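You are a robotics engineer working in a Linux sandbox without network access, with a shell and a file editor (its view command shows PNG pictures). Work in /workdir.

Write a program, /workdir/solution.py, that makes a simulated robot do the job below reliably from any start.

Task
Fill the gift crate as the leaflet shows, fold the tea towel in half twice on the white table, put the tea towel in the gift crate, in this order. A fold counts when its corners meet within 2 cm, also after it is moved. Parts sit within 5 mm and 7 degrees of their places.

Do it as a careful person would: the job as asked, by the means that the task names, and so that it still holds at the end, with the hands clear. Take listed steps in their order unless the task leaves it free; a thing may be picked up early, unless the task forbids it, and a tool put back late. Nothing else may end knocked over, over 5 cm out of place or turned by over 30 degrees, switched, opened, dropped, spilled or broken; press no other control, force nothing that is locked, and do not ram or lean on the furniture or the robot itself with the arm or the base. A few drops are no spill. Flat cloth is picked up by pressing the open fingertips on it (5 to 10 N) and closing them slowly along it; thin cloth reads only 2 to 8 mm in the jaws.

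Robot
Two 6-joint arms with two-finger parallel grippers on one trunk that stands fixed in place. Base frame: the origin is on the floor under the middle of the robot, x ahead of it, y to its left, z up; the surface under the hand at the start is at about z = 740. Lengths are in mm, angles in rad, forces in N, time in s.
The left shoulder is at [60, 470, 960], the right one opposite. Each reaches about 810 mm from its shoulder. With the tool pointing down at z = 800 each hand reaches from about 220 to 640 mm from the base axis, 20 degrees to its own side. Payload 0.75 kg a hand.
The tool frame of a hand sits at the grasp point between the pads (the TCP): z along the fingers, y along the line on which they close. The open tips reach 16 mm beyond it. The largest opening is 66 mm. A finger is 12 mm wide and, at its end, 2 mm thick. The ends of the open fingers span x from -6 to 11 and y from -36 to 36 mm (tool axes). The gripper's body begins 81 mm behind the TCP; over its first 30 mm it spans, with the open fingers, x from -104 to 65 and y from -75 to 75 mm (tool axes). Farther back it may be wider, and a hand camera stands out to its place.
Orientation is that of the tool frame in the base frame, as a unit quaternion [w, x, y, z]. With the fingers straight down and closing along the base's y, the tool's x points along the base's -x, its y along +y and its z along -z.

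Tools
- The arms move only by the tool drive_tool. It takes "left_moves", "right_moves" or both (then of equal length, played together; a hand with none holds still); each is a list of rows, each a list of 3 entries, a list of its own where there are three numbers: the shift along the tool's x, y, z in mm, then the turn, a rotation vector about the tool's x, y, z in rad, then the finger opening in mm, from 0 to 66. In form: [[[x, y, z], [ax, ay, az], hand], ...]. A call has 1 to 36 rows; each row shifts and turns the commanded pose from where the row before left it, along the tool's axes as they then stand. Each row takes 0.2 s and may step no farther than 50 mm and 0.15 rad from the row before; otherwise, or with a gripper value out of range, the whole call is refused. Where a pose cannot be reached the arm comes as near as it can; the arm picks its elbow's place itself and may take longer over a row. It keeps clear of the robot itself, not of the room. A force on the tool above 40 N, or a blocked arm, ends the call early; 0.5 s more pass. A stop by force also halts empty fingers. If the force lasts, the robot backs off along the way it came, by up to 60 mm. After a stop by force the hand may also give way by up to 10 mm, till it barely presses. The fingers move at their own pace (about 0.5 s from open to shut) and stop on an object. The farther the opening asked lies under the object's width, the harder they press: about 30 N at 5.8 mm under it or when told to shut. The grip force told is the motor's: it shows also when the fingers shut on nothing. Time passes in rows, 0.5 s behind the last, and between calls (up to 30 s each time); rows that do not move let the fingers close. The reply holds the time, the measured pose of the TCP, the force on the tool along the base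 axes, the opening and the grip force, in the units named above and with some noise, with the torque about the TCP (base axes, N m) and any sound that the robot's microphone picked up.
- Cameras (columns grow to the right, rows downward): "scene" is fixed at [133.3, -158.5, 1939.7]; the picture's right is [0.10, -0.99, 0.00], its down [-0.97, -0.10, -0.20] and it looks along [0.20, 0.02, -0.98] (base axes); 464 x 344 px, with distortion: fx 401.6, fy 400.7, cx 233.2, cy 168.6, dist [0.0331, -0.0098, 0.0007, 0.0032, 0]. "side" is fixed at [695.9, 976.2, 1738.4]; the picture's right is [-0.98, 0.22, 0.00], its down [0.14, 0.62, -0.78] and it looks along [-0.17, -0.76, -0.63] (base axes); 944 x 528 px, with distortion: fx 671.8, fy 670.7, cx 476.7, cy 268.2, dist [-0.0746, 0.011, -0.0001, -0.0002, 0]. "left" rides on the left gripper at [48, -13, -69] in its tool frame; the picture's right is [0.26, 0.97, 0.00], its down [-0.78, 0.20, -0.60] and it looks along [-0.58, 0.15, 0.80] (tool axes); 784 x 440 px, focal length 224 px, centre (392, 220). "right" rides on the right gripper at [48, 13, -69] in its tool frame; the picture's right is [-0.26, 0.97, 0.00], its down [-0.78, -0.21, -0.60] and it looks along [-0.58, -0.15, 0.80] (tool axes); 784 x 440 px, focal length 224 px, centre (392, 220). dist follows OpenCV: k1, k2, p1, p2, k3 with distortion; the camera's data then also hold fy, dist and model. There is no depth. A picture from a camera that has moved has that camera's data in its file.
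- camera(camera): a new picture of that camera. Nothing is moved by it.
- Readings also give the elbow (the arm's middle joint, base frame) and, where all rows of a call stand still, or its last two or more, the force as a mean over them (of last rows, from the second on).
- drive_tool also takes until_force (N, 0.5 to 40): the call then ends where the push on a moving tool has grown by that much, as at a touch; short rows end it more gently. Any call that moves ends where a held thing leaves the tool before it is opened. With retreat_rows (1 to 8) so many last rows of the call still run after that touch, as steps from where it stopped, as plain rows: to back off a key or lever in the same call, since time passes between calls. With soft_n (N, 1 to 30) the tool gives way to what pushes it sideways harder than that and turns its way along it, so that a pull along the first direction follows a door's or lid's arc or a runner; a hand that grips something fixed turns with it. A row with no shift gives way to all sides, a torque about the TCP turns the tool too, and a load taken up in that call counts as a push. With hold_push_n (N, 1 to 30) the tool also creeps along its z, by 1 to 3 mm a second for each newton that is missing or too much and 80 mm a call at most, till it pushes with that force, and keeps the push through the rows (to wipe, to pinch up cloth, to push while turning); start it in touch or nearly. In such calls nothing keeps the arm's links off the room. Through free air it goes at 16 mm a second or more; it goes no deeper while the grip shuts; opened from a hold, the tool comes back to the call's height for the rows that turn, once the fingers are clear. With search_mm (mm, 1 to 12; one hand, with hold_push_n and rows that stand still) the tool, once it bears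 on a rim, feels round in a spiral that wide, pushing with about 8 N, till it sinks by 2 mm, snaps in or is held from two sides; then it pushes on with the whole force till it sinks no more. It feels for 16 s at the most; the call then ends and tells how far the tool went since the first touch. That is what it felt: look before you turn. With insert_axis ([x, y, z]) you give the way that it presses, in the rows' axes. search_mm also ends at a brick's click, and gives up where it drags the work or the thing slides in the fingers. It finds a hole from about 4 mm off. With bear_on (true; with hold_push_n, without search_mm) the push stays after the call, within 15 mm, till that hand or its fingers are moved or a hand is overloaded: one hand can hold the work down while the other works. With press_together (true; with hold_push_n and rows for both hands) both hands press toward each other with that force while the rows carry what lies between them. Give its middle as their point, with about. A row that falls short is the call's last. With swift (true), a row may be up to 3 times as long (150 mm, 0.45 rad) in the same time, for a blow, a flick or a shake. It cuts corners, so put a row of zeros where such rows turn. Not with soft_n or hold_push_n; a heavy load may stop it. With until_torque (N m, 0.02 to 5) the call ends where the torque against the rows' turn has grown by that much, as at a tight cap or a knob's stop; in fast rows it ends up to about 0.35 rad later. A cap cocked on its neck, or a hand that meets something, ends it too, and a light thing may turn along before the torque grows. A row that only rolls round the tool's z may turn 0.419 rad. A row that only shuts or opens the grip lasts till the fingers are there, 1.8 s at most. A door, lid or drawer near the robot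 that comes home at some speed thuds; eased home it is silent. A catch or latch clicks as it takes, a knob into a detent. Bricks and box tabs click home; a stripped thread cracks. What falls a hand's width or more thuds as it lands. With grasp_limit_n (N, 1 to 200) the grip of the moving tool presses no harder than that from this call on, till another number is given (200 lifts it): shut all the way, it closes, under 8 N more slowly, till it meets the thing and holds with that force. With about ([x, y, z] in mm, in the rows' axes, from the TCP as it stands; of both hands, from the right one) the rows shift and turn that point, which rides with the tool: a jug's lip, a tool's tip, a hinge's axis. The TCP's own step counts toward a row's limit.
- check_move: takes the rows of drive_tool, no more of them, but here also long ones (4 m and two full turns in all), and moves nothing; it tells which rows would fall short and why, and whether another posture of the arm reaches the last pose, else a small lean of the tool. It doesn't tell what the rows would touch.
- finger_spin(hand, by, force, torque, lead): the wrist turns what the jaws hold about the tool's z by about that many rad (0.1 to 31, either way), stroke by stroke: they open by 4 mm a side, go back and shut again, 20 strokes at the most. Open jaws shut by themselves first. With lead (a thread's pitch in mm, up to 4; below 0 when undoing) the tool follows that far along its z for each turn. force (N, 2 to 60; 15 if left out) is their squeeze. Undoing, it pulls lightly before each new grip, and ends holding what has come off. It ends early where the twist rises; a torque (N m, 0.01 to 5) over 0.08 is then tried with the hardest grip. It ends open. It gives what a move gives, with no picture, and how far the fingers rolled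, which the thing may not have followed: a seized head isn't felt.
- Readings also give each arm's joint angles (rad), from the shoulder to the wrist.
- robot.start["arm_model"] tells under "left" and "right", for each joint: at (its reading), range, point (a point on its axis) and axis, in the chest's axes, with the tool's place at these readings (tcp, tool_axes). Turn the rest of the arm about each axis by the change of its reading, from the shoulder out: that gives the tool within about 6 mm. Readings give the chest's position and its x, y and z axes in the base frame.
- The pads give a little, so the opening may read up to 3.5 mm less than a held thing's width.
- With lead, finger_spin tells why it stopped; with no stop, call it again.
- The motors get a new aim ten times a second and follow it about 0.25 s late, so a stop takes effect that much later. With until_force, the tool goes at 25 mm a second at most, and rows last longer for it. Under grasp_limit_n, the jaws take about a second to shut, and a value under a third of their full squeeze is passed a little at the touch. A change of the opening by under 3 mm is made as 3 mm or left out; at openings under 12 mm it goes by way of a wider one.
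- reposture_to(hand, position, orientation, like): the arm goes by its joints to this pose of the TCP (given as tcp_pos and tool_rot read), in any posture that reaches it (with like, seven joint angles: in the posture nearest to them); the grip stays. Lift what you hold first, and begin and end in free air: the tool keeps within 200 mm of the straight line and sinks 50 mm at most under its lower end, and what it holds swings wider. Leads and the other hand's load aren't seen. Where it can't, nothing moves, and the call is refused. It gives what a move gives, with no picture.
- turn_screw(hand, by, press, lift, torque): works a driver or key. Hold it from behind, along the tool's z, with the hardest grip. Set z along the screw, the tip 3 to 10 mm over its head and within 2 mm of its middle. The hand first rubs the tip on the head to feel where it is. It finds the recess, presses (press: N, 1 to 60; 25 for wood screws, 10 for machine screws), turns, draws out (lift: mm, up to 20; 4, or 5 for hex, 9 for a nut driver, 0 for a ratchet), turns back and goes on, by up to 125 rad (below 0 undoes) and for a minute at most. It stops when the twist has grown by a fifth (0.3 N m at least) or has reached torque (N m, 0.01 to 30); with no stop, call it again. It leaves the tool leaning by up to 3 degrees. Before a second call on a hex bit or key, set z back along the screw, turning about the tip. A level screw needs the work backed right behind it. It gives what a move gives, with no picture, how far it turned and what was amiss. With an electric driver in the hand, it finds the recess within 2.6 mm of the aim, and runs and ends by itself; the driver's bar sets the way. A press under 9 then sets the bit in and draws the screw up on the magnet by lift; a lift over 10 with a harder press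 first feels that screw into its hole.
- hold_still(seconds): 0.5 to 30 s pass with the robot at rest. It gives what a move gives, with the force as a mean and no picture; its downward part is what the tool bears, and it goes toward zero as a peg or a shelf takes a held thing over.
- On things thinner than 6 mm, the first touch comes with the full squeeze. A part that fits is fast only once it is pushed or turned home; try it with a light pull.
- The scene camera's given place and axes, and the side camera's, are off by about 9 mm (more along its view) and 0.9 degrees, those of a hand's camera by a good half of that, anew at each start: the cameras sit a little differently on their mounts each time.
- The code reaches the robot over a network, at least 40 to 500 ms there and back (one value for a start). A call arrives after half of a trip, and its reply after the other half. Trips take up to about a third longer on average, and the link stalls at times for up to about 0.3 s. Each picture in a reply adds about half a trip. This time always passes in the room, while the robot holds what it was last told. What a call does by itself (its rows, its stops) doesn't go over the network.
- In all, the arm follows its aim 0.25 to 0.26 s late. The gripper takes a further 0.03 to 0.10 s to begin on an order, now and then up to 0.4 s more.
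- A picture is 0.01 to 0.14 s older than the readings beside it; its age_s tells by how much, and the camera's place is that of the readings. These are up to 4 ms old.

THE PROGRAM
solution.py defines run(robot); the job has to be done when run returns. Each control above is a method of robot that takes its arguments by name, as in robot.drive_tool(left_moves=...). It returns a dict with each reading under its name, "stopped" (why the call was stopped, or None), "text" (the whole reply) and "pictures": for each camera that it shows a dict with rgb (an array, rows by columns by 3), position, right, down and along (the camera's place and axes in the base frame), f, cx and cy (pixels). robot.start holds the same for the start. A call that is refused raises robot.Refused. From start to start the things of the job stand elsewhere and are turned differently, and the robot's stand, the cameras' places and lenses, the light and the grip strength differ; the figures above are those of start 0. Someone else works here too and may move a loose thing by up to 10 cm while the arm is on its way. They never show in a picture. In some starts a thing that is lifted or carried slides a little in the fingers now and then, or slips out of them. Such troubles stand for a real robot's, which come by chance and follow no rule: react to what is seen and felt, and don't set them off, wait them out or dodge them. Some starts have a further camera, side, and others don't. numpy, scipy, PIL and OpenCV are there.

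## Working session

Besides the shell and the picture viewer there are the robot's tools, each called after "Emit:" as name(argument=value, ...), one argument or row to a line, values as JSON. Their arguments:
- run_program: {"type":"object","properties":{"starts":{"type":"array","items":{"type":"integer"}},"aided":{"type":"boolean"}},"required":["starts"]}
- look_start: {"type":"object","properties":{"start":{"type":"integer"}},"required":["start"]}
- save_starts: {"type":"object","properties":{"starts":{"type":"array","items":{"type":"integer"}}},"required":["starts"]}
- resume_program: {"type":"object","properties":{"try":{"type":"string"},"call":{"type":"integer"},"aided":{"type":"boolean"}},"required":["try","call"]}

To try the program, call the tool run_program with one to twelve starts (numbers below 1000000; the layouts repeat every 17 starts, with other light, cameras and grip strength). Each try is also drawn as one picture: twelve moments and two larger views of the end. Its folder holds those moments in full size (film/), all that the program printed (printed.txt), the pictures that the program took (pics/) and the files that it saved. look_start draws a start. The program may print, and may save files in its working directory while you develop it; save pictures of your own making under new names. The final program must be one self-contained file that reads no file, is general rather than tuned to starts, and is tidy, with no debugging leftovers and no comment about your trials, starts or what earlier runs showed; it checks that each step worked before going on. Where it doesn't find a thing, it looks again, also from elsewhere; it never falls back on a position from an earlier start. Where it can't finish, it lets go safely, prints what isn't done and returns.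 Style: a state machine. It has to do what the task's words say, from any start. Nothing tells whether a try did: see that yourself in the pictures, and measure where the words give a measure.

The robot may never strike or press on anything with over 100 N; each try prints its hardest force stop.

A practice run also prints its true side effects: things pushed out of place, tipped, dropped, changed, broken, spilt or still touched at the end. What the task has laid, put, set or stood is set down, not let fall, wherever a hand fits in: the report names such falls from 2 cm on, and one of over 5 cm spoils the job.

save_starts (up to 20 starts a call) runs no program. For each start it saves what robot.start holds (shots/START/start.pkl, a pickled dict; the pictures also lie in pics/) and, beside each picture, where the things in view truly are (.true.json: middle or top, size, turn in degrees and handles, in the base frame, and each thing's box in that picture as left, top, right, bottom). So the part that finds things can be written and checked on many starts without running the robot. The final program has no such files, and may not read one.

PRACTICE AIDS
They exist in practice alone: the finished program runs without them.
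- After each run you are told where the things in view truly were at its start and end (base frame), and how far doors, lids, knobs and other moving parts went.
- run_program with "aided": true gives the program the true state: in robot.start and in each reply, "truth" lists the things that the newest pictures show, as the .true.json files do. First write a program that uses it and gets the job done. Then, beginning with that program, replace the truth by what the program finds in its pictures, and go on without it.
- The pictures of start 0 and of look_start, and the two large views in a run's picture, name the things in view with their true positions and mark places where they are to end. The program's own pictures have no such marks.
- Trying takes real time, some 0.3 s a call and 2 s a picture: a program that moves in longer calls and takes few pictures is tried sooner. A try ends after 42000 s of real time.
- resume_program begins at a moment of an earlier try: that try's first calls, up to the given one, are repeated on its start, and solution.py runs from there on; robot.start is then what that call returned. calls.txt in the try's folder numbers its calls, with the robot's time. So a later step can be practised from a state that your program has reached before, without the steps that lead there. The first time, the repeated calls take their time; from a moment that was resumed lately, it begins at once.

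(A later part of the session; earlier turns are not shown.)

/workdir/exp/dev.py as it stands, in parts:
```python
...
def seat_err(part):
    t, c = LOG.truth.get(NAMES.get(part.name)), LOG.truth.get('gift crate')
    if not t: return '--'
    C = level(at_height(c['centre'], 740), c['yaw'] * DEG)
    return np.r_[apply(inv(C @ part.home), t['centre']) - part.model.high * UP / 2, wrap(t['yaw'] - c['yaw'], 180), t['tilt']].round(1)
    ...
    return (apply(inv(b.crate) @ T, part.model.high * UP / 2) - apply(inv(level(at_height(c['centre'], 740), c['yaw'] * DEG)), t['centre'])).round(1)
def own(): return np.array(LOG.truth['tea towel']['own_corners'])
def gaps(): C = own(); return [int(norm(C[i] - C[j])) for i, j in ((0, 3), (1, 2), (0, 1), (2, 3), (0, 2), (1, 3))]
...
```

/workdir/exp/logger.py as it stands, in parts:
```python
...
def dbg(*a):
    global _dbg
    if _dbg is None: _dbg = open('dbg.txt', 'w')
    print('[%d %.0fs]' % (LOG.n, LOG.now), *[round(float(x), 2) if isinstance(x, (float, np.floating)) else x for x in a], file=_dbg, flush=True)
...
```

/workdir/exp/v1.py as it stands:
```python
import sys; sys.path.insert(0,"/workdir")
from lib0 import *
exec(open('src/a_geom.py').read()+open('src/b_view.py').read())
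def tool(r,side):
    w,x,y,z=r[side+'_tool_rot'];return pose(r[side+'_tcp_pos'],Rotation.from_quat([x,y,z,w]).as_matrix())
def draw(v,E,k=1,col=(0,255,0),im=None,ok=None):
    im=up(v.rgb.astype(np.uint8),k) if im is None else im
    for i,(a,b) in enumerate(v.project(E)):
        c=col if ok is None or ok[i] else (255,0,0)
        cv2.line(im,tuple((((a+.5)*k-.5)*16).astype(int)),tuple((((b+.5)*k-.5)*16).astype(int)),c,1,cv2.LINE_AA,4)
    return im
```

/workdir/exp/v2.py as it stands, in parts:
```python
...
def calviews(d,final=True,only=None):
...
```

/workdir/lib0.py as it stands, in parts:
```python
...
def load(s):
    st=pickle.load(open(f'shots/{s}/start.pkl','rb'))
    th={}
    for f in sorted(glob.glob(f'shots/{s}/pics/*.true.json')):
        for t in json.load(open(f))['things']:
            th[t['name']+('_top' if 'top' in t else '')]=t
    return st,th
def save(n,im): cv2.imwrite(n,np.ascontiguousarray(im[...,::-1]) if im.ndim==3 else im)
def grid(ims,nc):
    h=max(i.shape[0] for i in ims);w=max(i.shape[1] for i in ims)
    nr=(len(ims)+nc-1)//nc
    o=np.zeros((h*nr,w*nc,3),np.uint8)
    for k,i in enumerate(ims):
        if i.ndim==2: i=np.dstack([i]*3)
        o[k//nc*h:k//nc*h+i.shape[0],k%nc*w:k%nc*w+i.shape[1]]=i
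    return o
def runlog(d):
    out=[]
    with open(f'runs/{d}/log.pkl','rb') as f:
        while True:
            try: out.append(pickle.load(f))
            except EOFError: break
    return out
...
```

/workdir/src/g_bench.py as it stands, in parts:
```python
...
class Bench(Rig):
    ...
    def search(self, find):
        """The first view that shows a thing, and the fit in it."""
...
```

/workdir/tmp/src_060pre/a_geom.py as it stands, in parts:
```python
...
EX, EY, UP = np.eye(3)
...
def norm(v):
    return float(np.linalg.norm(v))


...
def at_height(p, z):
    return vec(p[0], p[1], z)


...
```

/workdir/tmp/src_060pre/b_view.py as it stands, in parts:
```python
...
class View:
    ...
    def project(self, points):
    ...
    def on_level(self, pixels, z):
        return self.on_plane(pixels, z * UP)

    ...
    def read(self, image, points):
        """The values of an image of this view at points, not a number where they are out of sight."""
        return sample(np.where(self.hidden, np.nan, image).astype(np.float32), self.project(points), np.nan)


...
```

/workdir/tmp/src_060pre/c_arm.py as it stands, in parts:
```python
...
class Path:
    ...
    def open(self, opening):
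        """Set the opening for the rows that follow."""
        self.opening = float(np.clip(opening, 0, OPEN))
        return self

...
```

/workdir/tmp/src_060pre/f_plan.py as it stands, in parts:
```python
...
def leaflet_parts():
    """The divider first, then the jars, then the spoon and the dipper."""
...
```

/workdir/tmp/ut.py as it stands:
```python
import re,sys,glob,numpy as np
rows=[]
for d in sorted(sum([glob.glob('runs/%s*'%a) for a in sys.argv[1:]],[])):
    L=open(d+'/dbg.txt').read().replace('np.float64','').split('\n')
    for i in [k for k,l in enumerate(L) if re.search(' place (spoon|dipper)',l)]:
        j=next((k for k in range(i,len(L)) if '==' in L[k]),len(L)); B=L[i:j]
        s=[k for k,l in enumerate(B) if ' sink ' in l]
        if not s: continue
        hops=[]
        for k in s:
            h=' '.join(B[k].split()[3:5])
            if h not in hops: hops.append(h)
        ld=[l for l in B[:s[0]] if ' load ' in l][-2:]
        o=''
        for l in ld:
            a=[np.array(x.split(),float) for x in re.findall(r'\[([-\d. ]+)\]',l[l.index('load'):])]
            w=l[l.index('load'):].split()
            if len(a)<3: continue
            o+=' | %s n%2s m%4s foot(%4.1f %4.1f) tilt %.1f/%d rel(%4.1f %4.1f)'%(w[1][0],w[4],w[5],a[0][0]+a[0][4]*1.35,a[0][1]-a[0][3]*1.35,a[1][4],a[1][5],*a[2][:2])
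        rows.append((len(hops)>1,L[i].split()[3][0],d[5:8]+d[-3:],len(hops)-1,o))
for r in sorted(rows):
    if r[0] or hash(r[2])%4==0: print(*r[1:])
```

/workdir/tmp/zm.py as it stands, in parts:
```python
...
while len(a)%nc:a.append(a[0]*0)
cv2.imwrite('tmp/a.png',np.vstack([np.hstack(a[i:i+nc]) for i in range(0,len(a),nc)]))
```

```bash
cd /workdir; cat exp/v2.py; for s in 187 191 193 194 196 197 201 202 220; do echo -n "$s: "; grep -E 'portrait' runs/060_start$s/dbg.txt | awk '{printf "%s%s%s%s ", $1,$4,substr($5,1,1),$6}'; echo; done
```

```text
import sys, os; sys.path.insert(0,"/workdir")
from lib0 import *
for _f in sorted(glob.glob('src/*.py')): exec(compile(open(_f).read(),_f,'exec'))
exec('def tool'+open('exp/v1.py').read().split('def tool')[1])
def g6(g): return np.r_[g[:3], g[3:] / DEG].round(1)
def calviews(d,final=True,only=None):
    "dict n -> calibrated View (with .cam .tool .truth .read)"
    C=pickle.load(open(f'runs/{d}/views.pkl','rb'));out={};th={}
    for n,name,kw,r,t in runlog(d):
        if 'left_tcp_pos' in r:last=r
        for t in r.get('truth') or []: th[t['name']+('_top' if 'top' in t else '')]=t
        if n in C and (only is None or n in only):
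            (c,p),=r['pictures'].items();p=dict(p,rgb=rd(f'runs/{d}/'+p['rgb']));v=View(p,C[n][0 if final else 1]);v.picture=p
            v.hidden=np.unpackbits(C[n][2])[:v.hidden.size].reshape(v.hidden.shape)*255;v.cam=c;v.arm=None if c=='scene' else c;v.tool=C[n][3];v.truth=dict(th);v.rd=last;v.n=n;out[n]=v
    return out
def tpose(t,z=740): return pose(at_height(t['centre'],z),rot(t['yaw']*DEG*UP))
def bright(im): return np.clip(im*min(2.5,200/np.percentile(im,90)),0,255).astype(np.uint8)
def rect(v,o,u,w,ur,wr,k,g=10,gamma=1):
    a,b=np.meshgrid(np.arange(ur[0],ur[1],1/k),np.arange(wr[1],wr[0],-1/k))
    px=v.project(o+a[...,None]*u+b[...,None]*w).astype(np.float32)
    im=bright(255*(np.maximum(cv2.remap(v.rgb,px,None,cv2.INTER_CUBIC),0)/255)**gamma)
    for x in range(int(np.ceil(ur[0]/g))*g,ur[1],g): im[::6,int((x-ur[0])*k)]=(0,255,0) if x else (0,0,255); cv2.putText(im,str(x),(int((x-ur[0])*k),10),0,.33,(255,0,255))
    for y in range(int(np.ceil(wr[0]/g+.01))*g,wr[1],g): im[int((wr[1]-y)*k),::6]=(0,255,0); cv2.putText(im,str(y),(0,int((wr[1]-y)*k)),0,.33,(255,0,255))
    return im
187: [431F1l270 [433F1l230 [435F1l165 [438F1r230 [440F1r165 [510F2l270 [512F2l230 [514F2l165 [544crater270 [546crater230 
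191: [402F1l270 [404F1l230 [406F1l165 [409F1r230 [411F1r165 [478F2l270 [480F2l230 [482F2l165 [513crater270 [515crater230 
193: [476F1l270 [478F1l230 [480F1l165 [483F1r230 [485F1r165 [561F2l270 [563F2l230 [565F2l165 [596crater270 [598crater230 
194: [392F1l270 [394F1l230 [396F1l165 [399F1r230 [401F1r165 [470F2l270 [472F2l230 [474F2l165 [504crater270 [506crater230 
196: [435F1l270 [437F1l230 [439F1l165 [442F1r230 [444F1r165 [514F2l270 [516F2l230 [518F2l165 [548crater270 [550crater230 
197: [390F1l270 [392F1l230 [394F1l165 [397F1r230 [399F1r165 [463F2l270 [465F2l230 [467F2l165 [497crater270 [499crater230 
201: [410F1l270 [412F1l230 [414F1l165 [417F1r230 [419F1r165 [489F2l270 [491F2l230 [493F2l165 [523crater270 [525crater230 
202: [505F1l270 [507F1l230 [509F1l165 [512F1r230 [514F1r165 [588F2l270 [590F2l230 [592F2l165 [623crater270 [625crater230 
220: [442F1l270 [444F1l230 [446F1l165 [449F1r230 [451F1r165 [545F2l270 [547F2l230 [549F2l165 [579crater270 [581crater230 
```

```bash
cd /workdir; cat > tmp/por.py <<'E'
"por.py KIND(F1|F2|crate) height half zoom ncols RUN... : rectified portraits round the true corners"
exec(open('exp/v2.py').read())
kind,h,half,k,nc=sys.argv[1],sys.argv[2],int(sys.argv[3]),float(sys.argv[4]),int(sys.argv[5]);ims=[]
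for d in sorted(sum([glob.glob('runs/%s*'%a) for a in sys.argv[6:]],[])):
    run=d.split('/')[1]
    ms=list(re.finditer(r'\[(\d+) \d+s\]   portrait %s (\w+) %s '%(kind,h),open(d+'/dbg.txt').read()))
    if not ms: continue
    V=calviews(run,only=[int(m[1]) for m in ms])
    for m in ms:
        v=V[int(m[1])];C=np.array(v.truth['tea towel']['own_corners'])+(3,-2,0)
        if kind=='F1': C=C[np.argsort(np.linalg.norm(C-v.eye,axis=1))[:2]]
        C=C[np.argsort(C[:,2])];c=at_height(C.mean(0),np.median(C[:,2]))
        a,b=np.meshgrid(np.arange(half,-half,-1/k),np.arange(half,-half,-1/k))
        px=v.project(c+b[...,None]*EX+a[...,None]*EY).astype(np.float32)
        im=np.maximum(cv2.remap(v.rgb,px,None,cv2.INTER_CUBIC),0);im=np.clip(im*min(2.5,225/np.percentile(im,95)),0,255).astype(np.uint8)
        for i,p in enumerate(v.on_level(v.project(C),c[2])-c): cv2.circle(im,(int((half-p[1])*k),int((half-p[0])*k)),2,[(0,0,255),(0,255,255),(0,200,0),(255,255,0)][i],-1)
        cv2.putText(im,run.split('start')[1]+':'+m[1],(3,13),0,.45,(0,0,0),1);ims.append(im)
save('tmp/a.png',grid(ims,nc))
E
python tmp/por.py F2 165 55 3.4 5 060
```

```text
(no output)
```

View /workdir/tmp/a.png

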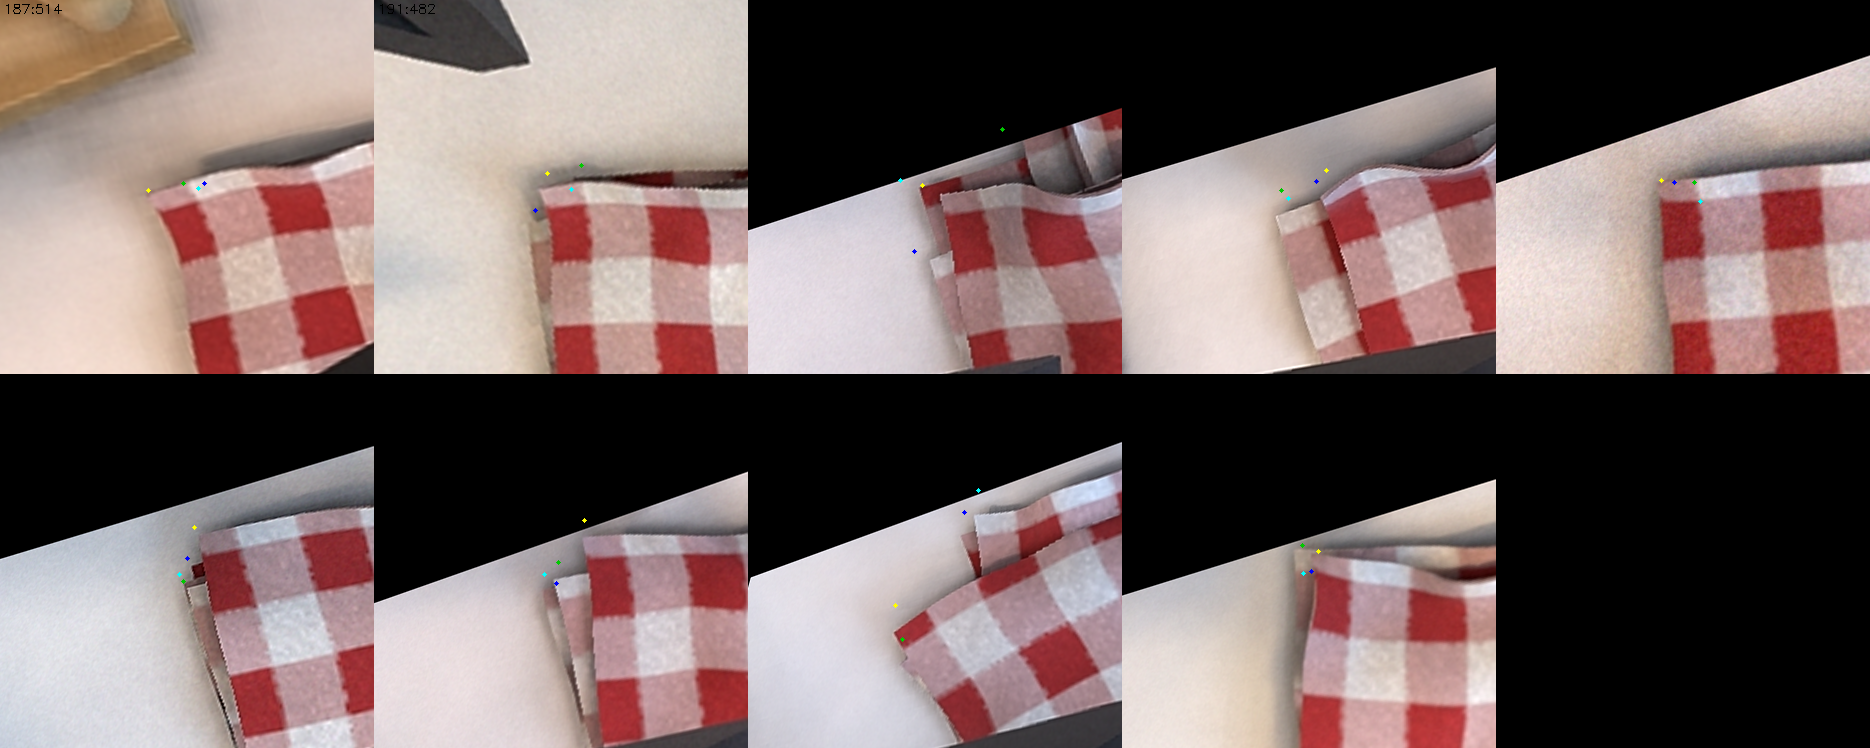

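```bash
cd /workdir; python tmp/por.py F1 165 45 2.6 8 060 054_start17[23] 054_start181
```

```text
(no output)
```

View /workdir/tmp/a.png

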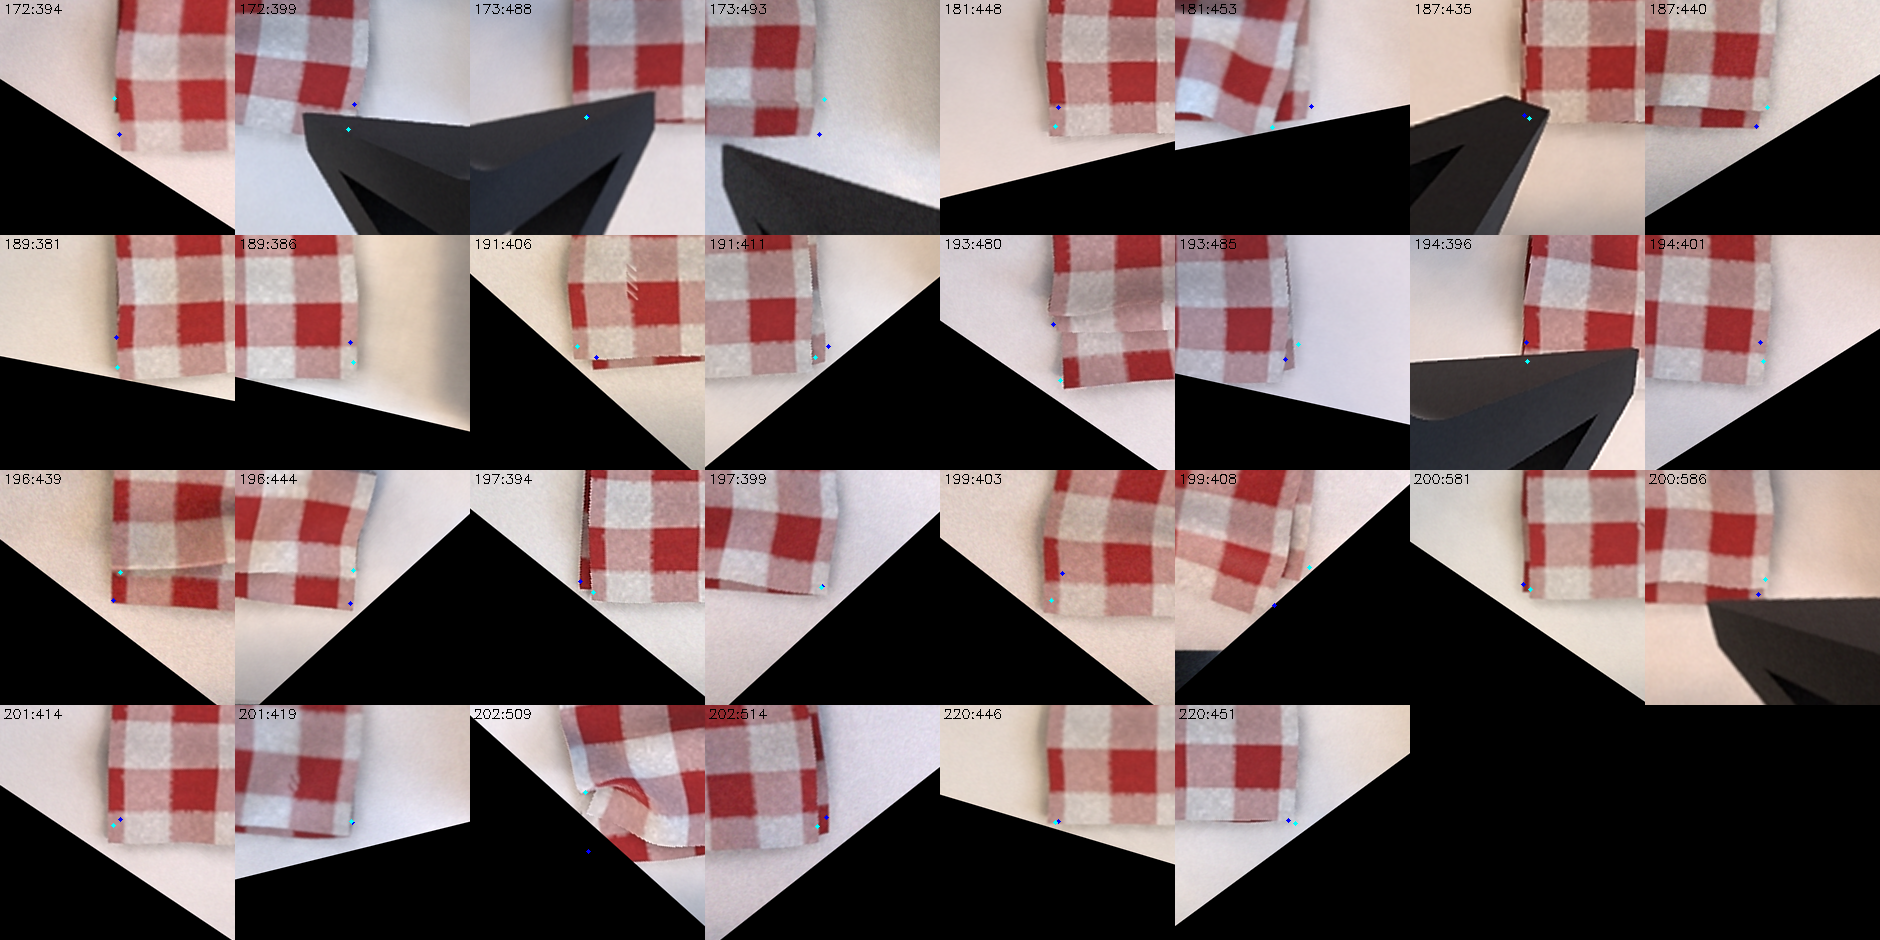

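```bash
cd /workdir
python tmp/por.py crate 270 190 1.0 5 060; for s in 187 191 194 196 197 201 220; do echo "--$s"; grep -E ' TOW| IN |STOWED|brink|pressed|lifted' runs/060_start$s/dbg.txt | tail -9 | grep -E 'TOW| IN ' | sed -E 's/np.float64//g; s/\[[0-9]+ [0-9]+s\] //;  s/, /,/g; s/ +/ /g' | cut -c1-170; done
```

```text
--187
TOW L2 (-2,1,2) L3 (-2,3,7) L4 (-5,8,14) max 16
TOW L2 (-2,0,2) L3 (-2,2,7) L4 (-5,8,14) max 16
TOW L2 (-2,0,2) L3 (-2,2,7) L4 (-5,8,14) max 16
TOW L2 (-2,0,2) L3 (-2,2,6) L4 (-3,9,11) max 14
IN [121. -84. 19.] [122. -82. 7.] [114. -88. 9.] [115. -88. 16.] L2 (6,-8,2) L3 (6,-7,9) L4 (2,-1,12) max 12
STOWED [119. -82. 20.] [121. -80. 7.] [112. -86. 9.] [114. -86. 16.] L2 (6,-9,2) L3 (6,-7,9) L4 (2,-2,13) max 13
--191
TOW L2 (7,-4,1) L3 (-6,10,-1) L4 (-1,5,12) max 19
TOW L2 (7,-3,1) L3 (-5,10,-1) L4 (-1,6,13) max 17
TOW L2 (7,-3,1) L3 (-6,11,-1) L4 (-2,6,13) max 19
TOW L2 (7,-3,1) L3 (-6,11,0) L4 (0,7,10) max 19
IN [ 98. -94. 22.] [ 95. -97. 9.] [ 88. -106. 9.] [ 99. -94. 10.] L2 (9,-6,0) L3 (-3,4,1) L4 (-3,3,13) max 19
STOWED [ 98. -93. 21.] [ 94. -95. 8.] [ 88. -104. 9.] [ 98. -93. 9.] L2 (9,-6,1) L3 (-2,4,1) L4 (-2,4,13) max 19
--194
TOW L2 (-6,7,1) L3 (-6,9,3) L4 (1,-4,19) max 22
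TOW L2 (-10,2,1) L3 (-11,4,3) L4 (0,1,17) max 18
TOW L2 (-10,0,1) L3 (-12,2,3) L4 (0,-1,17) max 18
TOW L2 (-1,0,1) L3 (-3,2,3) L4 (9,-5,9) max 15
IN [-65. 48. 26.] [-38. 58. 30.] [-58. 56. 13.] [-66. 58. 19.] L2 (-21,0,-17) L3 (-28,2,-11) L4 (-28,-8,-4) max 30
STOWED [-68. 53. 27.] [-40. 58. 34.] [-63. 58. 20.] [-69. 58. 26.] L2 (-23,2,-14) L3 (-29,3,-8) L4 (-29,-2,-7) max 30
--196
TOW L2 (-6,-7,2) L3 (-1,-6,6) L4 (-5,8,10) max 17
TOW L2 (-7,-7,2) L3 (-1,-6,6) L4 (-5,9,10) max 18
TOW L2 (-7,-6,2) L3 (-1,-5,6) L4 (-5,10,10) max 18
TOW L2 (-5,-7,2) L3 (1,-4,6) L4 (-6,11,6) max 18
IN [ 87. -101. 14.] [ 90. -95. 7.] [100. -99. 13.] [ 77. -105. 12.] L2 (2,10,6) L3 (12,-12,5) L4 (6,-3,7) max 24
STOWED [ 90. -100. 14.] [ 93. -95. 7.] [102. -98. 11.] [ 79. -105. 12.] L2 (2,10,4) L3 (12,-12,5) L4 (6,-2,7) max 24
--197
TOW L2 (-6,1,1) L3 (-7,0,3) L4 (7,-2,4) max 14
TOW L2 (-5,2,1) L3 (-6,1,3) L4 (7,-2,4) max 13
TOW L2 (-5,2,1) L3 (-6,1,3) L4 (7,-3,4) max 13
TOW L2 (-5,3,1) L3 (-6,3,3) L4 (7,-3,3) max 14
IN [ 97. -110. 11.] [103. -99. 7.] [ 99. -101. 9.] [ 99. -100. 11.] L2 (2,-4,2) L3 (1,-4,4) L4 (11,-7,4) max 13
STOWED [ 96. -109. 11.] [ 102. -100. 7.] [ 98. -101. 9.] [ 99. -100. 11.] L2 (1,-4,2) L3 (0,-3,4) L4 (9,-7,4) max 12
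--201
TOW L2 (1,2,4) L3 (4,-3,7) L4 (9,-7,13) max 17
TOW L2 (2,2,4) L3 (5,-3,7) L4 (8,-8,13) max 17
TOW L2 (2,1,4) L3 (4,-3,7) L4 (7,-9,13) max 17
TOW L2 (1,2,3) L3 (4,-2,5) L4 (8,-6,11) max 14
IN [-103. 36. 23.] [-106. 35. 7.] [-105. 37. 13.] [-105. 39. 16.] L2 (2,-1,6) L3 (4,-1,9) L4 (1,-3,16) max 16
STOWED [-110. 38. 23.] [-112. 36. 7.] [-111. 39. 13.] [-111. 40. 15.] L2 (3,-1,6) L3 (4,-1,8) L4 (2,-2,16) max 16
--220
TOW L2 (-1,2,1) L3 (8,-1,9) L4 (3,-3,9) max 12
TOW L2 (-2,2,1) L3 (7,-2,9) L4 (2,-3,9) max 12
TOW L2 (-1,2,1) L3 (7,-2,9) L4 (2,-3,9) max 12
TOW L2 (-1,1,1) L3 (8,0,8) L4 (4,-3,9) max 11
IN [-110. 22. 16.] [-111. 16. 9.] [-110. 18. 10.] [-109. 31. 18.] L2 (2,-1,1) L3 (15,-2,9) L4 (6,-1,7) max 17
STOWED [-115. 20. 15.] [-116. 14. 9.] [-115. 16. 10.] [-114. 29. 18.] L2 (2,-1,1) L3 (15,-2,9) L4 (6,-1,6) max 17
```

View /workdir/tmp/a.png

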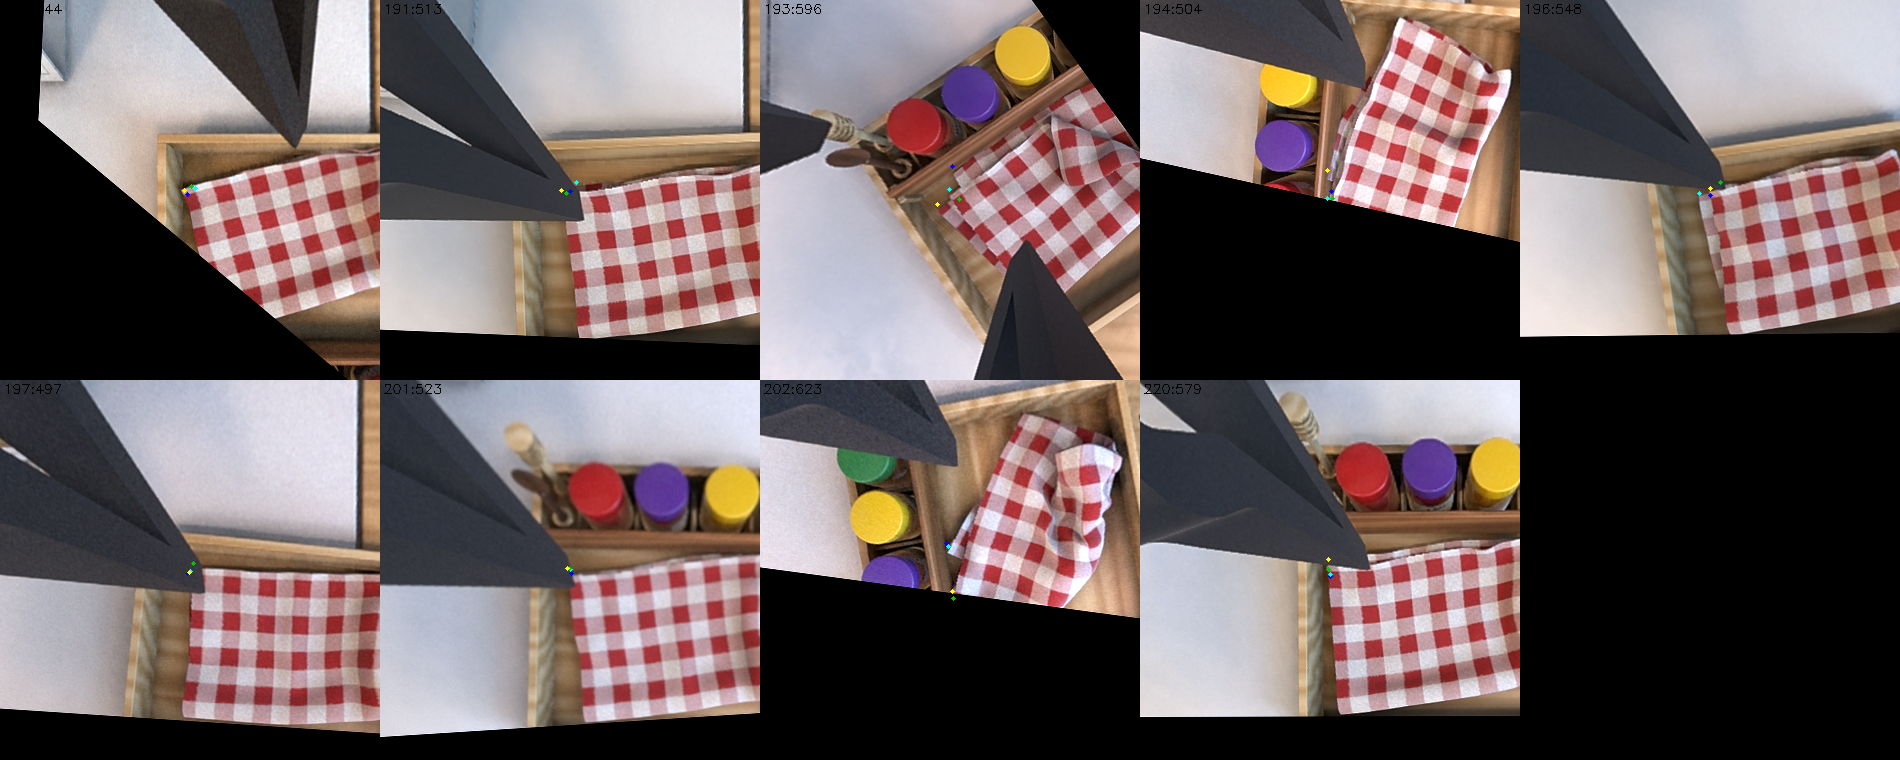

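```bash
cd /workdir; python - <<'E'
from lib0 import *
for s in range(17):
    st,th=load(s); c=th['gift crate']
    o=[(k,np.round(v['centre'][:2]).tolist()) for k,v in th.items() if 'centre' in v and ('block' in k or 'holder' in k or 'stand' in k or 'towel' in k)]
    print(s,np.round(c['centre'][:2]),round(c['yaw']),o)
E
grep -h '] site' runs/060*/dbg.txt; cat tmp/fake.py
```

```text
0 [ 435. -477.] 89 [('tea towel', [377.0, 31.0]), ('spoon holder', [527.0, 138.0]), ('slotted block', [405.0, 265.0])]
1 [ 430. -234.] -93 [('tea towel', [451.0, 190.0]), ('slotted block', [412.0, 342.0])]
2 [ 435. -332.] -92 [('tea towel', [454.0, 45.0]), ('slotted block', [410.0, 299.0])]
3 [ 482. -356.] -179 [('tea towel', [418.0, 170.0]), ('slotted block', [405.0, 380.0])]
4 [ 423. -270.] 93 [('tea towel', [384.0, 94.0])]
5 [ 410. -189.] -174 [('tea towel', [422.0, 99.0]), ('slotted block', [413.0, 340.0]), ('spoon holder', [590.0, 254.0])]
6 [ 618. -385.] -56 [('tea towel', [456.0, 157.0]), ('slotted block', [406.0, 348.0])]
7 [ 444. -220.] -6 [('tea towel', [434.0, 32.0]), ('slotted block', [461.0, 216.0])]
8 [ 439. -323.] -102 [('tea towel', [423.0, 112.0]), ('slotted block', [429.0, 268.0])]
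9 [ 429. -357.] 98 [('tea towel', [370.0, 48.0]), ('slotted block', [433.0, 318.0])]
10 [ 416. -375.] 85 [('tea towel', [434.0, 98.0]), ('slotted block', [442.0, 295.0])]
11 [ 416. -197.] 88 [('tea towel', [423.0, 128.0]), ('slotted block', [433.0, 356.0])]
12 [ 420. -261.] 86 [('tea towel', [434.0, 88.0]), ('slotted block', [370.0, 301.0]), ('spoon holder', [538.0, 286.0])]
13 [ 393. -295.] -89 [('tea towel', [423.0, 82.0]), ('slotted block', [424.0, 367.0])]
14 [ 438. -345.] -91 [('tea towel', [447.0, 62.0]), ('slotted block', [473.0, 301.0])]
15 [ 460. -175.] 10 [('tea towel', [382.0, 111.0]), ('slotted block', [419.0, 278.0]), ('spoon holder', [632.0, 363.0])]
16 [ 399. -280.] -91 [('tea towel', [389.0, 57.0]), ('slotted block', [413.0, 239.0]), ('spoon holder', [588.0, 276.0])]
[283 383s] site [ 260. -100.  740.] 236.68 -347.14
[282 319s] site [302.  20. 740.] 219.74 -198.65
[293 410s] site [254.   0. 740.] 330.64 -127.96
[383 445s] site [299.  20. 740.] 290.35 -202.42
[282 320s] site [302. -50. 740.] 236.72 -74.42
[341 459s] site [257.  10. 740.] 280.62 -205.32
[286 393s] site [254.   0. 740.] 251.65 -227.1
[293 440s] site [254.   0. 740.] 264.08 -117.97
[478 717s] site [254.  60. 740.] 257.85 -160.61
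[305 414s] site [299.  10. 740.] 247.67 -210.55
[323 481s] site [251.   0. 740.] 245.86 -21.0
[294 363s] site [260. -20. 740.] 238.78 -145.07
"dry run of the whole job against a kinematic stand-in (no pictures): tests planning and code paths"
exec(open('exp/v2.py').read()); exec(open('exp/dev.py').read())
import time,traceback,sys,os
LAY=pickle.load(open('tmp/lay.pkl','rb'));LF=pickle.load(open('tmp/leaf.pkl','rb'))
LF[1]=dict(centre=(779,146,873),yaw=-90);LF[10]=dict(centre=(737,65,873),yaw=-87)
V='-v' in sys.argv
def dbg(*a):
    if a[0]=='TROUBLE': print('   ',[(x.name,x.lineno) for x in traceback.extract_tb(a[2].__traceback__)][1:4])
    if V or a[0] in (os.environ.get('SHOW','').split(',')) or a[0] in ('TROUBLE','trail','site','set aside','slide','block to','unreachable','HIT','  scoop'): print('  ',*a)
def checkpoint(j): dbg('==',j.state.name)
gaps=seat_err=stack=lambda *a:0
class F: pass
class RB:
    Refused=type("R",(Exception,),{})
    truth={}
    def camera(s,camera): pass
import os
if os.environ.get('EXP'): exec(open(os.environ['EXP']).read())
def go(s):
    global LOG,own
    LOG=r=RB();r.start,th=load(0);job=Job(r);b=job.bench;l=LAY[s];th=load(s)[1];r.truth={'tea towel':0};r.rows=0
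    def run(*paths,**o):
        n=max((len(p.rows) for p in paths),default=0);r.rows+=n+4;worst=99
        for i in range(n):
            for p in paths:
                if not p.rows: continue
                a=p.arm;old=a.command;a.command,a.opening,a.aim,a.trim,a.play=p.rows[min(i,len(p.rows)-1)];a.joints=a.aim;a.reading=a.links(a.aim)[2]
                g=gap(old,a.command);assert norm(g[:3])<150 and norm(g[3:])<.45,g
                a.width=max(a.opening,r.w.get(a,8 if job.state.name in('MAKE_ROOM','RETURN_CRATE') else 2))
                c=clearance(hand(round(a.width)),a.pose,b.things(job.packer.part)+[(hand(round(b.other(a).width)),b.other(a).pose),(ROOM,pose(-12*UP))],5)
                worst=min(worst,c)
                if c<0 and V: print('     hit',a.side,i,n,round(c),a.pose[:3,3].round(),[k for k,o in enumerate(b.things(job.packer.part)+[(hand(round(b.other(a).width)),b.other(a).pose)]) if clearance(hand(round(a.width)),a.pose,[o],5)<0])
        if worst<-3.5: dbg('HIT',job.state.name,round(worst),job.packer.part and job.packer.part.name)
    r.w={};b.run=run
    def look(arm=None,alone=False):
        v=F();v.arm=arm;v.hidden=0;v.cover=lambda *a:0;return v
    b.look=look;b.check_load=b.look_at_crate=b.follow_crate=lambda *a:None
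    ci=job.packer.close_in
    def close_in(arm,part,grip,*a): r.w[arm]=grip.width;return ci(arm,part,grip,*a)
    job.packer.close_in=close_in;job.packer.sight=lambda arm,part,belief,m:belief
    pd=job.packer.put_down
    def put_down(*a): pd(*a);r.w={}
    job.packer.put_down=put_down
    def cp(*a): r.w={};return True
    job.packer.seated=cp;job.packer.sighting=lambda *a:(0,0)
    b.marks[CRATE]=b.survey.landmark(l['C']);t=LF[s];b.fixtures={HOLDER:l['H'],LEAFLET:level(at_height(t['centre'],740),(t['yaw']+90)*DEG)@pose((-96,0,0)),BLOCK:l['B']}
    t=th['white table_top']['top'];b.edges=(t[0]-310,t[1]+445);c=np.array(th['tea towel']['corners']);c[:,2]=740;b.heap=[(Solid(np.vstack([c,(c+c.mean(0))/2+55*UP])),pose())]
    for p in b.parts: p.pose=l['B']@IN_BLOCK if p.name=='divider' else l['H']@IN_HOLDER[p.name] if p.name in IN_HOLDER else l[p.name]
    f=job.folder
    def patch(v):
        n=job.state.name;S=f.site
        if n=='LIFT_TOWEL': return np.vstack([c,c*.9+.1*c.mean(0)])
        if n=='TAKE_EDGE': return np.array([S+(5,35,0),S+(5,140,0)])
        if n=='SECOND_FOLD' and f.yaws: X=tips(b.left)[0]+215;return np.array([(X,S[1],740),(X,S[1]+100,740)])
        if n=='SPREAD': return np.array([S+(5,0,0),S+(5,100,0)])
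        if n=='STOW': return np.array([k.tip+75*EX for k in f.corners])
        return np.array([k.tip+d*EX for k in f.corners for d in (0,210 if n=='FIRST_FOLD' else 150)])
    f.patch=patch;b.towel_points=lambda v,area=None,*a,**k:np.zeros((1,3)) if area is None else np.tile(np.r_[np.mean(area,0),745],(400,1))
    def own(): return np.zeros((1,3))
    b.on_towel=lambda v,p:(p[...,0]>1e9) if p.shape[0]<20 else (np.indices(p.shape[:2])[0]>43)&(np.indices(p.shape[:2])[1]<25)
    f.corner_in=lambda v,e,r=0:(e,True)
    f.lowest_in=lambda a,g:((a.pose@a.seat)[:3,3],tips(b.other(a))+(30,-20,-(380+10*(s%8))))
    job.state=State.NEXT_PART
    if '-t' in sys.argv:
        for p in b.parts: p.packed=True
    if '-l' in sys.argv:
        rng=np.random.default_rng(s);np0=job.packer.next_part;job.make_room=lambda:State.DONE
        def nxt():
            st=np0();p=job.packer.part
            while p is not None:
                T=level((rng.uniform(290,620),rng.uniform(-450,-0) if 'jar' in p.name else rng.uniform(-300,330),740),rng.uniform(0,6.28))@p.model.lying
                if at_floor(b.free_space(b.things(p)+b.heap),apply(T,p.model.points)).min()>3: p.pose=T;print('  >',p.name,apply(T,p.model.high*UP/2)[:2].round(),round(heading(T[:3,2])/DEG),round(time.time()-t0));break
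            return st
        job.packer.next_part=nxt
        def resc(): p=job.packer.part;p.arm=None;p.packed=True;r.w={};job.mishaps.clear();[setattr(a,'width',66) for a in b.arms];return State.NEXT_PART
        job.packer.rescue_part=resc
    b.park();t0=time.time()
    try: job.run()
    except Exception: print(traceback.format_exc(limit=-3))
    print(s,job.state.name,'sim',r.rows//5,'cpu',round(time.time()-t0),flush=True)
for s in [int(a) for a in sys.argv[1:] if a[0]!='-'] or range(17): go(s)
```

```bash
cd /workdir; cat > tmp/fin.py <<'E'
"fin.py RUN... : seat errors at MAKE_ROOM and at the end, from truth"
exec(open('exp/v2.py').read()); exec(open('exp/dev.py').read())
class LOG: truth={}
P=leaflet_parts()
for d in sorted(sum([glob.glob('runs/%s*'%a) for a in sys.argv[1:]],[])):
    m=re.search(r'\[(\d+) \d+s\] site',open(d+'/dbg.txt').read());k=int(m[1]) if m else -1;o=[]
    def show():
        E=[seat_err(p) for p in P]
        return 'div %.1f jars %s spoon %.1f/%.0f z%.0f yaw %3.0f dip %.1f/%.0f z%.0f'%(norm(E[0][:3]),' '.join('%.1f'%norm(e[:3]) for e in E[1:5]),norm(E[5][:2]),E[5][4],E[5][2],E[5][3],norm(E[6][:2]),E[6][4],E[6][2])
    for n,name,kw,r,t in runlog(d[5:]):
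        for t in r.get('truth') or []: LOG.truth[t['name']+('_top' if 'top' in t else '')]=t
        if n==k: o.append(show())
    print(d[-3:],*o,'|',show())
E
python tmp/fin.py 054 060; python tmp/ut.py 054 060 | cut -c1-170
```

```text
170 div 0.2 jars 0.5 1.4 1.1 2.4 spoon 0.6/0 z0 yaw   0 dip 1.2/3 z0 | div 0.2 jars 0.5 1.4 1.1 2.4 spoon 0.6/0 z0 yaw   0 dip 1.2/3 z0
171 div 1.0 jars 0.6 2.3 2.9 1.0 spoon 1.2/0 z0 yaw   0 dip 1.2/3 z0 | div 1.4 jars 2.1 2.9 2.5 0.7 spoon 0.5/0 z0 yaw   1 dip 1.8/4 z0
172 div 0.4 jars 1.2 1.4 1.6 1.8 spoon 1.3/0 z0 yaw   0 dip 3.0/3 z0 | div 0.4 jars 1.2 1.4 1.6 1.8 spoon 1.3/0 z0 yaw   0 dip 3.0/3 z0
173 div 0.2 jars 0.9 1.3 2.0 0.8 spoon 1.5/0 z0 yaw  -1 dip 3.3/4 z0 | div 0.2 jars 0.9 1.3 2.0 0.8 spoon 1.5/0 z0 yaw  -1 dip 3.3/4 z0
174 | div 1.2 jars 2.2 3.3 2.4 2.2 spoon 1.3/0 z0 yaw   0 dip 13.2/52 z-16
175 div 1.3 jars 0.6 2.5 2.7 1.4 spoon 0.9/0 z0 yaw   0 dip 1.4/0 z0 | div 1.2 jars 2.1 2.3 3.0 4.1 spoon 0.9/0 z0 yaw   1 dip 0.8/0 z0
177 div 0.4 jars 2.9 2.0 3.5 1.5 spoon 1.8/3 z0 yaw   0 dip 2.2/3 z0 | div 0.3 jars 2.1 2.1 3.7 2.3 spoon 2.1/4 z0 yaw   5 dip 0.8/0 z-0
178 div 1.0 jars 2.3 3.6 1.7 2.5 spoon 0.7/0 z0 yaw   0 dip 2.5/3 z0 | div 1.5 jars 1.5 3.0 1.8 2.7 spoon 1.1/0 z0 yaw   1 dip 2.7/4 z0
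181 div 1.6 jars 1.9 1.8 1.6 2.4 spoon 2.5/4 z0 yaw   0 dip 1.2/0 z-0 | div 0.8 jars 3.4 3.9 3.0 4.3 spoon 2.6/3 z0 yaw  33 dip 1.4/4 z0
182 div 1.3 jars 2.4 2.7 1.5 1.7 spoon 0.6/0 z0 yaw   0 dip 0.8/3 z0 | div 1.1 jars 0.5 3.6 2.0 4.0 spoon 1.1/3 z0 yaw  -1 dip 3.5/4 z0
185 div 1.2 jars 0.9 2.9 1.0 1.1 spoon 0.6/0 z0 yaw   1 dip 1.1/1 z0 | div 0.2 jars 4.2 2.2 1.0 3.4 spoon 1.6/0 z0 yaw  -1 dip 1.1/0 z-0
186 div 1.2 jars 1.4 3.7 2.3 3.0 spoon 0.8/0 z0 yaw   0 dip 2.6/4 z0 | div 2.2 jars 4.2 3.9 3.3 1.7 spoon 2.5/0 z0 yaw   3 dip 3.5/4 z0
187 div 1.0 jars 1.1 3.5 1.0 1.1 spoon 1.1/0 z0 yaw  -1 dip 1.1/0 z0 | div 1.0 jars 1.1 3.5 1.0 1.1 spoon 1.1/0 z0 yaw  -1 dip 1.1/0 z0
189 div 1.1 jars 2.0 1.3 1.8 1.7 spoon 0.2/0 z0 yaw   0 dip 2.4/4 z0 | div 1.1 jars 2.0 1.3 1.8 1.7 spoon 0.2/0 z0 yaw   0 dip 2.4/4 z0
191 div 0.4 jars 2.3 2.4 1.2 2.2 spoon 0.7/0 z0 yaw  -1 dip 10.3/7 z-0 | div 0.6 jars 4.4 1.7 0.9 5.4 spoon 2.5/4 z0 yaw  -9 dip 66.1/180 z-6
193 div 2.0 jars 1.0 4.5 4.2 2.7 spoon 1.7/3 z0 yaw   3 dip 1.1/4 z0 | div 2.0 jars 1.0 4.5 4.2 2.7 spoon 1.7/3 z0 yaw   3 dip 1.1/4 z0
194 div 0.4 jars 0.5 2.5 2.7 1.1 spoon 1.4/0 z0 yaw   0 dip 2.2/4 z0 | div 0.8 jars 1.2 2.6 2.5 3.0 spoon 2.7/4 z0 yaw   1 dip 2.7/4 z0
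196 div 0.4 jars 2.5 3.1 3.8 1.6 spoon 0.5/0 z0 yaw  -1 dip 2.1/3 z0 | div 0.4 jars 2.5 3.1 3.8 1.6 spoon 0.5/0 z0 yaw  -1 dip 2.1/3 z0
197 div 1.1 jars 0.5 2.4 2.0 1.1 spoon 0.6/0 z0 yaw   0 dip 2.2/3 z0 | div 1.1 jars 0.5 2.4 2.0 1.1 spoon 0.6/0 z0 yaw   0 dip 2.2/3 z0
199 div 0.8 jars 2.2 1.9 2.6 1.3 spoon 0.8/0 z0 yaw   0 dip 1.4/3 z0 | div 1.3 jars 1.2 1.7 4.1 3.6 spoon 1.6/3 z0 yaw   0 dip 2.6/4 z0
200 div 1.2 jars 2.0 0.8 316.2 1.7 spoon 0.8/0 z0 yaw   0 dip 1.6/4 z0 | div 1.2 jars 2.0 0.8 316.2 1.7 spoon 0.8/0 z0 yaw   0 dip 1.6/4 z0
201 div 1.2 jars 1.6 2.0 2.4 1.0 spoon 2.6/3 z0 yaw   0 dip 1.4/3 z0 | div 1.2 jars 1.6 2.0 2.4 1.0 spoon 2.6/3 z0 yaw   0 dip 1.4/3 z0
202 div 1.5 jars 1.4 2.2 1.6 4.1 spoon 0.8/0 z0 yaw   1 dip 1.2/1 z0 | div 0.2 jars 4.4 1.2 0.7 2.8 spoon 2.0/3 z0 yaw  -1 dip 2.2/3 z0
220 div 1.8 jars 1.2 2.3 1.6 2.2 spoon 2.9/3 z0 yaw  -1 dip 0.4/2 z0 | div 1.9 jars 1.1 2.1 1.7 4.6 spoon 1.2/0 z0 yaw   5 dip 1.2/1 z0
d 054185 0  | l n 4 m 0.0 foot( 0.7  0.0) tilt 0.4/1 rel( 0.2 -0.4) | r n19 m0.69 foot(-0.0 -0.6) tilt 0.8/1 rel( 0.7  0.8)
d 060199 0  | l n21 m0.75 foot(-0.1 -0.1) tilt 1.1/2 rel( 1.4  0.4) | r n37 m0.67 foot(-2.6 -0.6) tilt 0.7/2 rel(-0.5 -2.1)
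d 060200 0  | l n20 m0.42 foot(-0.2  0.3) tilt 3.2/1 rel(-0.8  0.9) | r n28 m0.65 foot(-0.1 -1.3) tilt 0.6/1 rel( 0.1  2.4)
d 060220 0  | l n16 m0.72 foot( 0.8 -0.1) tilt 0.9/1 rel(-1.5  0.4) | r n19 m0.75 foot(-0.8 -0.3) tilt 0.7/1 rel(-1.2  1.8)
s 054174 0  | l n12 m0.79 foot(-0.4 -0.1) tilt 0.8/1 rel(-0.1 -0.6) | r n10 m 0.6 foot( 4.4 -0.1) tilt 2.3/1 rel(-2.3 -0.7)
s 060200 0  | l n14 m0.81 foot( 1.0  0.0) tilt 0.4/1 rel(-0.4  0.4) | r n39 m0.74 foot( 1.7  0.5) tilt 2.2/1 rel(-0.0 -0.1)
d 054170 2  | l n 4 m 0.0 foot( 0.0  0.0) tilt 0.1/1 rel(-0.1 -0.3) | r n19 m 0.7 foot( 3.1 -0.4) tilt 2.2/1 rel(-1.1  1.1)
d 054174 4  | l n16 m0.67 foot( 2.9  0.0) tilt 0.9/1 rel( 0.7 -0.2) | r n39 m0.77 foot( 0.5 -0.3) tilt 2.9/1 rel(-0.1 -1.0)
d 054185 8  | l n 4 m 0.0 foot( 0.0  0.0) tilt 0.6/2 rel( 0.9  3.2) | r n28 m0.81 foot(-1.8 -0.9) tilt 1.5/2 rel( 1.4  5.1)
d 060191 2  | l n15 m 0.7 foot( 1.6  0.6) tilt 1.4/1 rel( 0.4 -0.5) | r n36 m0.61 foot( 0.3 -0.1) tilt 3.3/1 rel(-0.2 -1.3)
d 060193 8  | l n14 m 0.8 foot(-1.0  0.3) tilt 0.9/1 rel(-1.9 -0.1) | r n19 m0.91 foot( 4.2 -0.4) tilt 2.5/1 rel(-1.4  0.8)
s 054172 8  | l n15 m 0.9 foot( 2.3  0.0) tilt 0.9/0 rel( 0.4  1.9) | r n39 m0.79 foot( 2.3  0.9) tilt 3.8/0 rel( 1.2  1.2)
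s 054185 2  | l n11 m0.83 foot( 1.9  0.3) tilt 1.5/1 rel( 0.4  1.8) | r n10 m0.45 foot( 1.6  1.1) tilt 2.7/1 rel(-0.3  2.6)
s 054186 1  | l n12 m0.89 foot( 0.0 -0.0) tilt 0.1/0 rel(-0.9  1.2) | r n38 m0.79 foot(-0.1  0.4) tilt 1.4/0 rel(-1.3  0.8)
s 060193 2  | l n 5 m0.27 foot( 1.3  0.1) tilt 1.2/8 rel(-3.3 -1.0) | r n 9 m0.71 foot(-2.5  0.2) tilt 1.6/8 rel(-3.1 -0.8)
s 060197 2  | l n 8 m0.99 foot( 0.6  0.0) tilt 0.4/0 rel(-1.4 -1.5) | r n10 m0.82 foot( 2.1  1.4) tilt 1.5/0 rel(-1.8 -0.5)
s 060199 2  | l n 9 m0.89 foot( 0.5  0.0) tilt 0.7/2 rel( 0.4 -0.2) | r n10 m0.71 foot( 3.4 -0.4) tilt 3.0/2 rel(-0.8 -0.4)
s 060201 2  | l n15 m0.94 foot( 1.9  0.1) tilt 1.5/1 rel( 0.3 -0.1) | r n41 m0.77 foot( 2.4  0.9) tilt 3.9/1 rel( 0.6 -0.8)
s 060220 2  | l n15 m0.74 foot( 0.6  0.0) tilt 0.2/0 rel(-0.3  0.2) | r n36 m0.78 foot( 2.2  0.7) tilt 1.7/0 rel( 0.5 -0.4)
```

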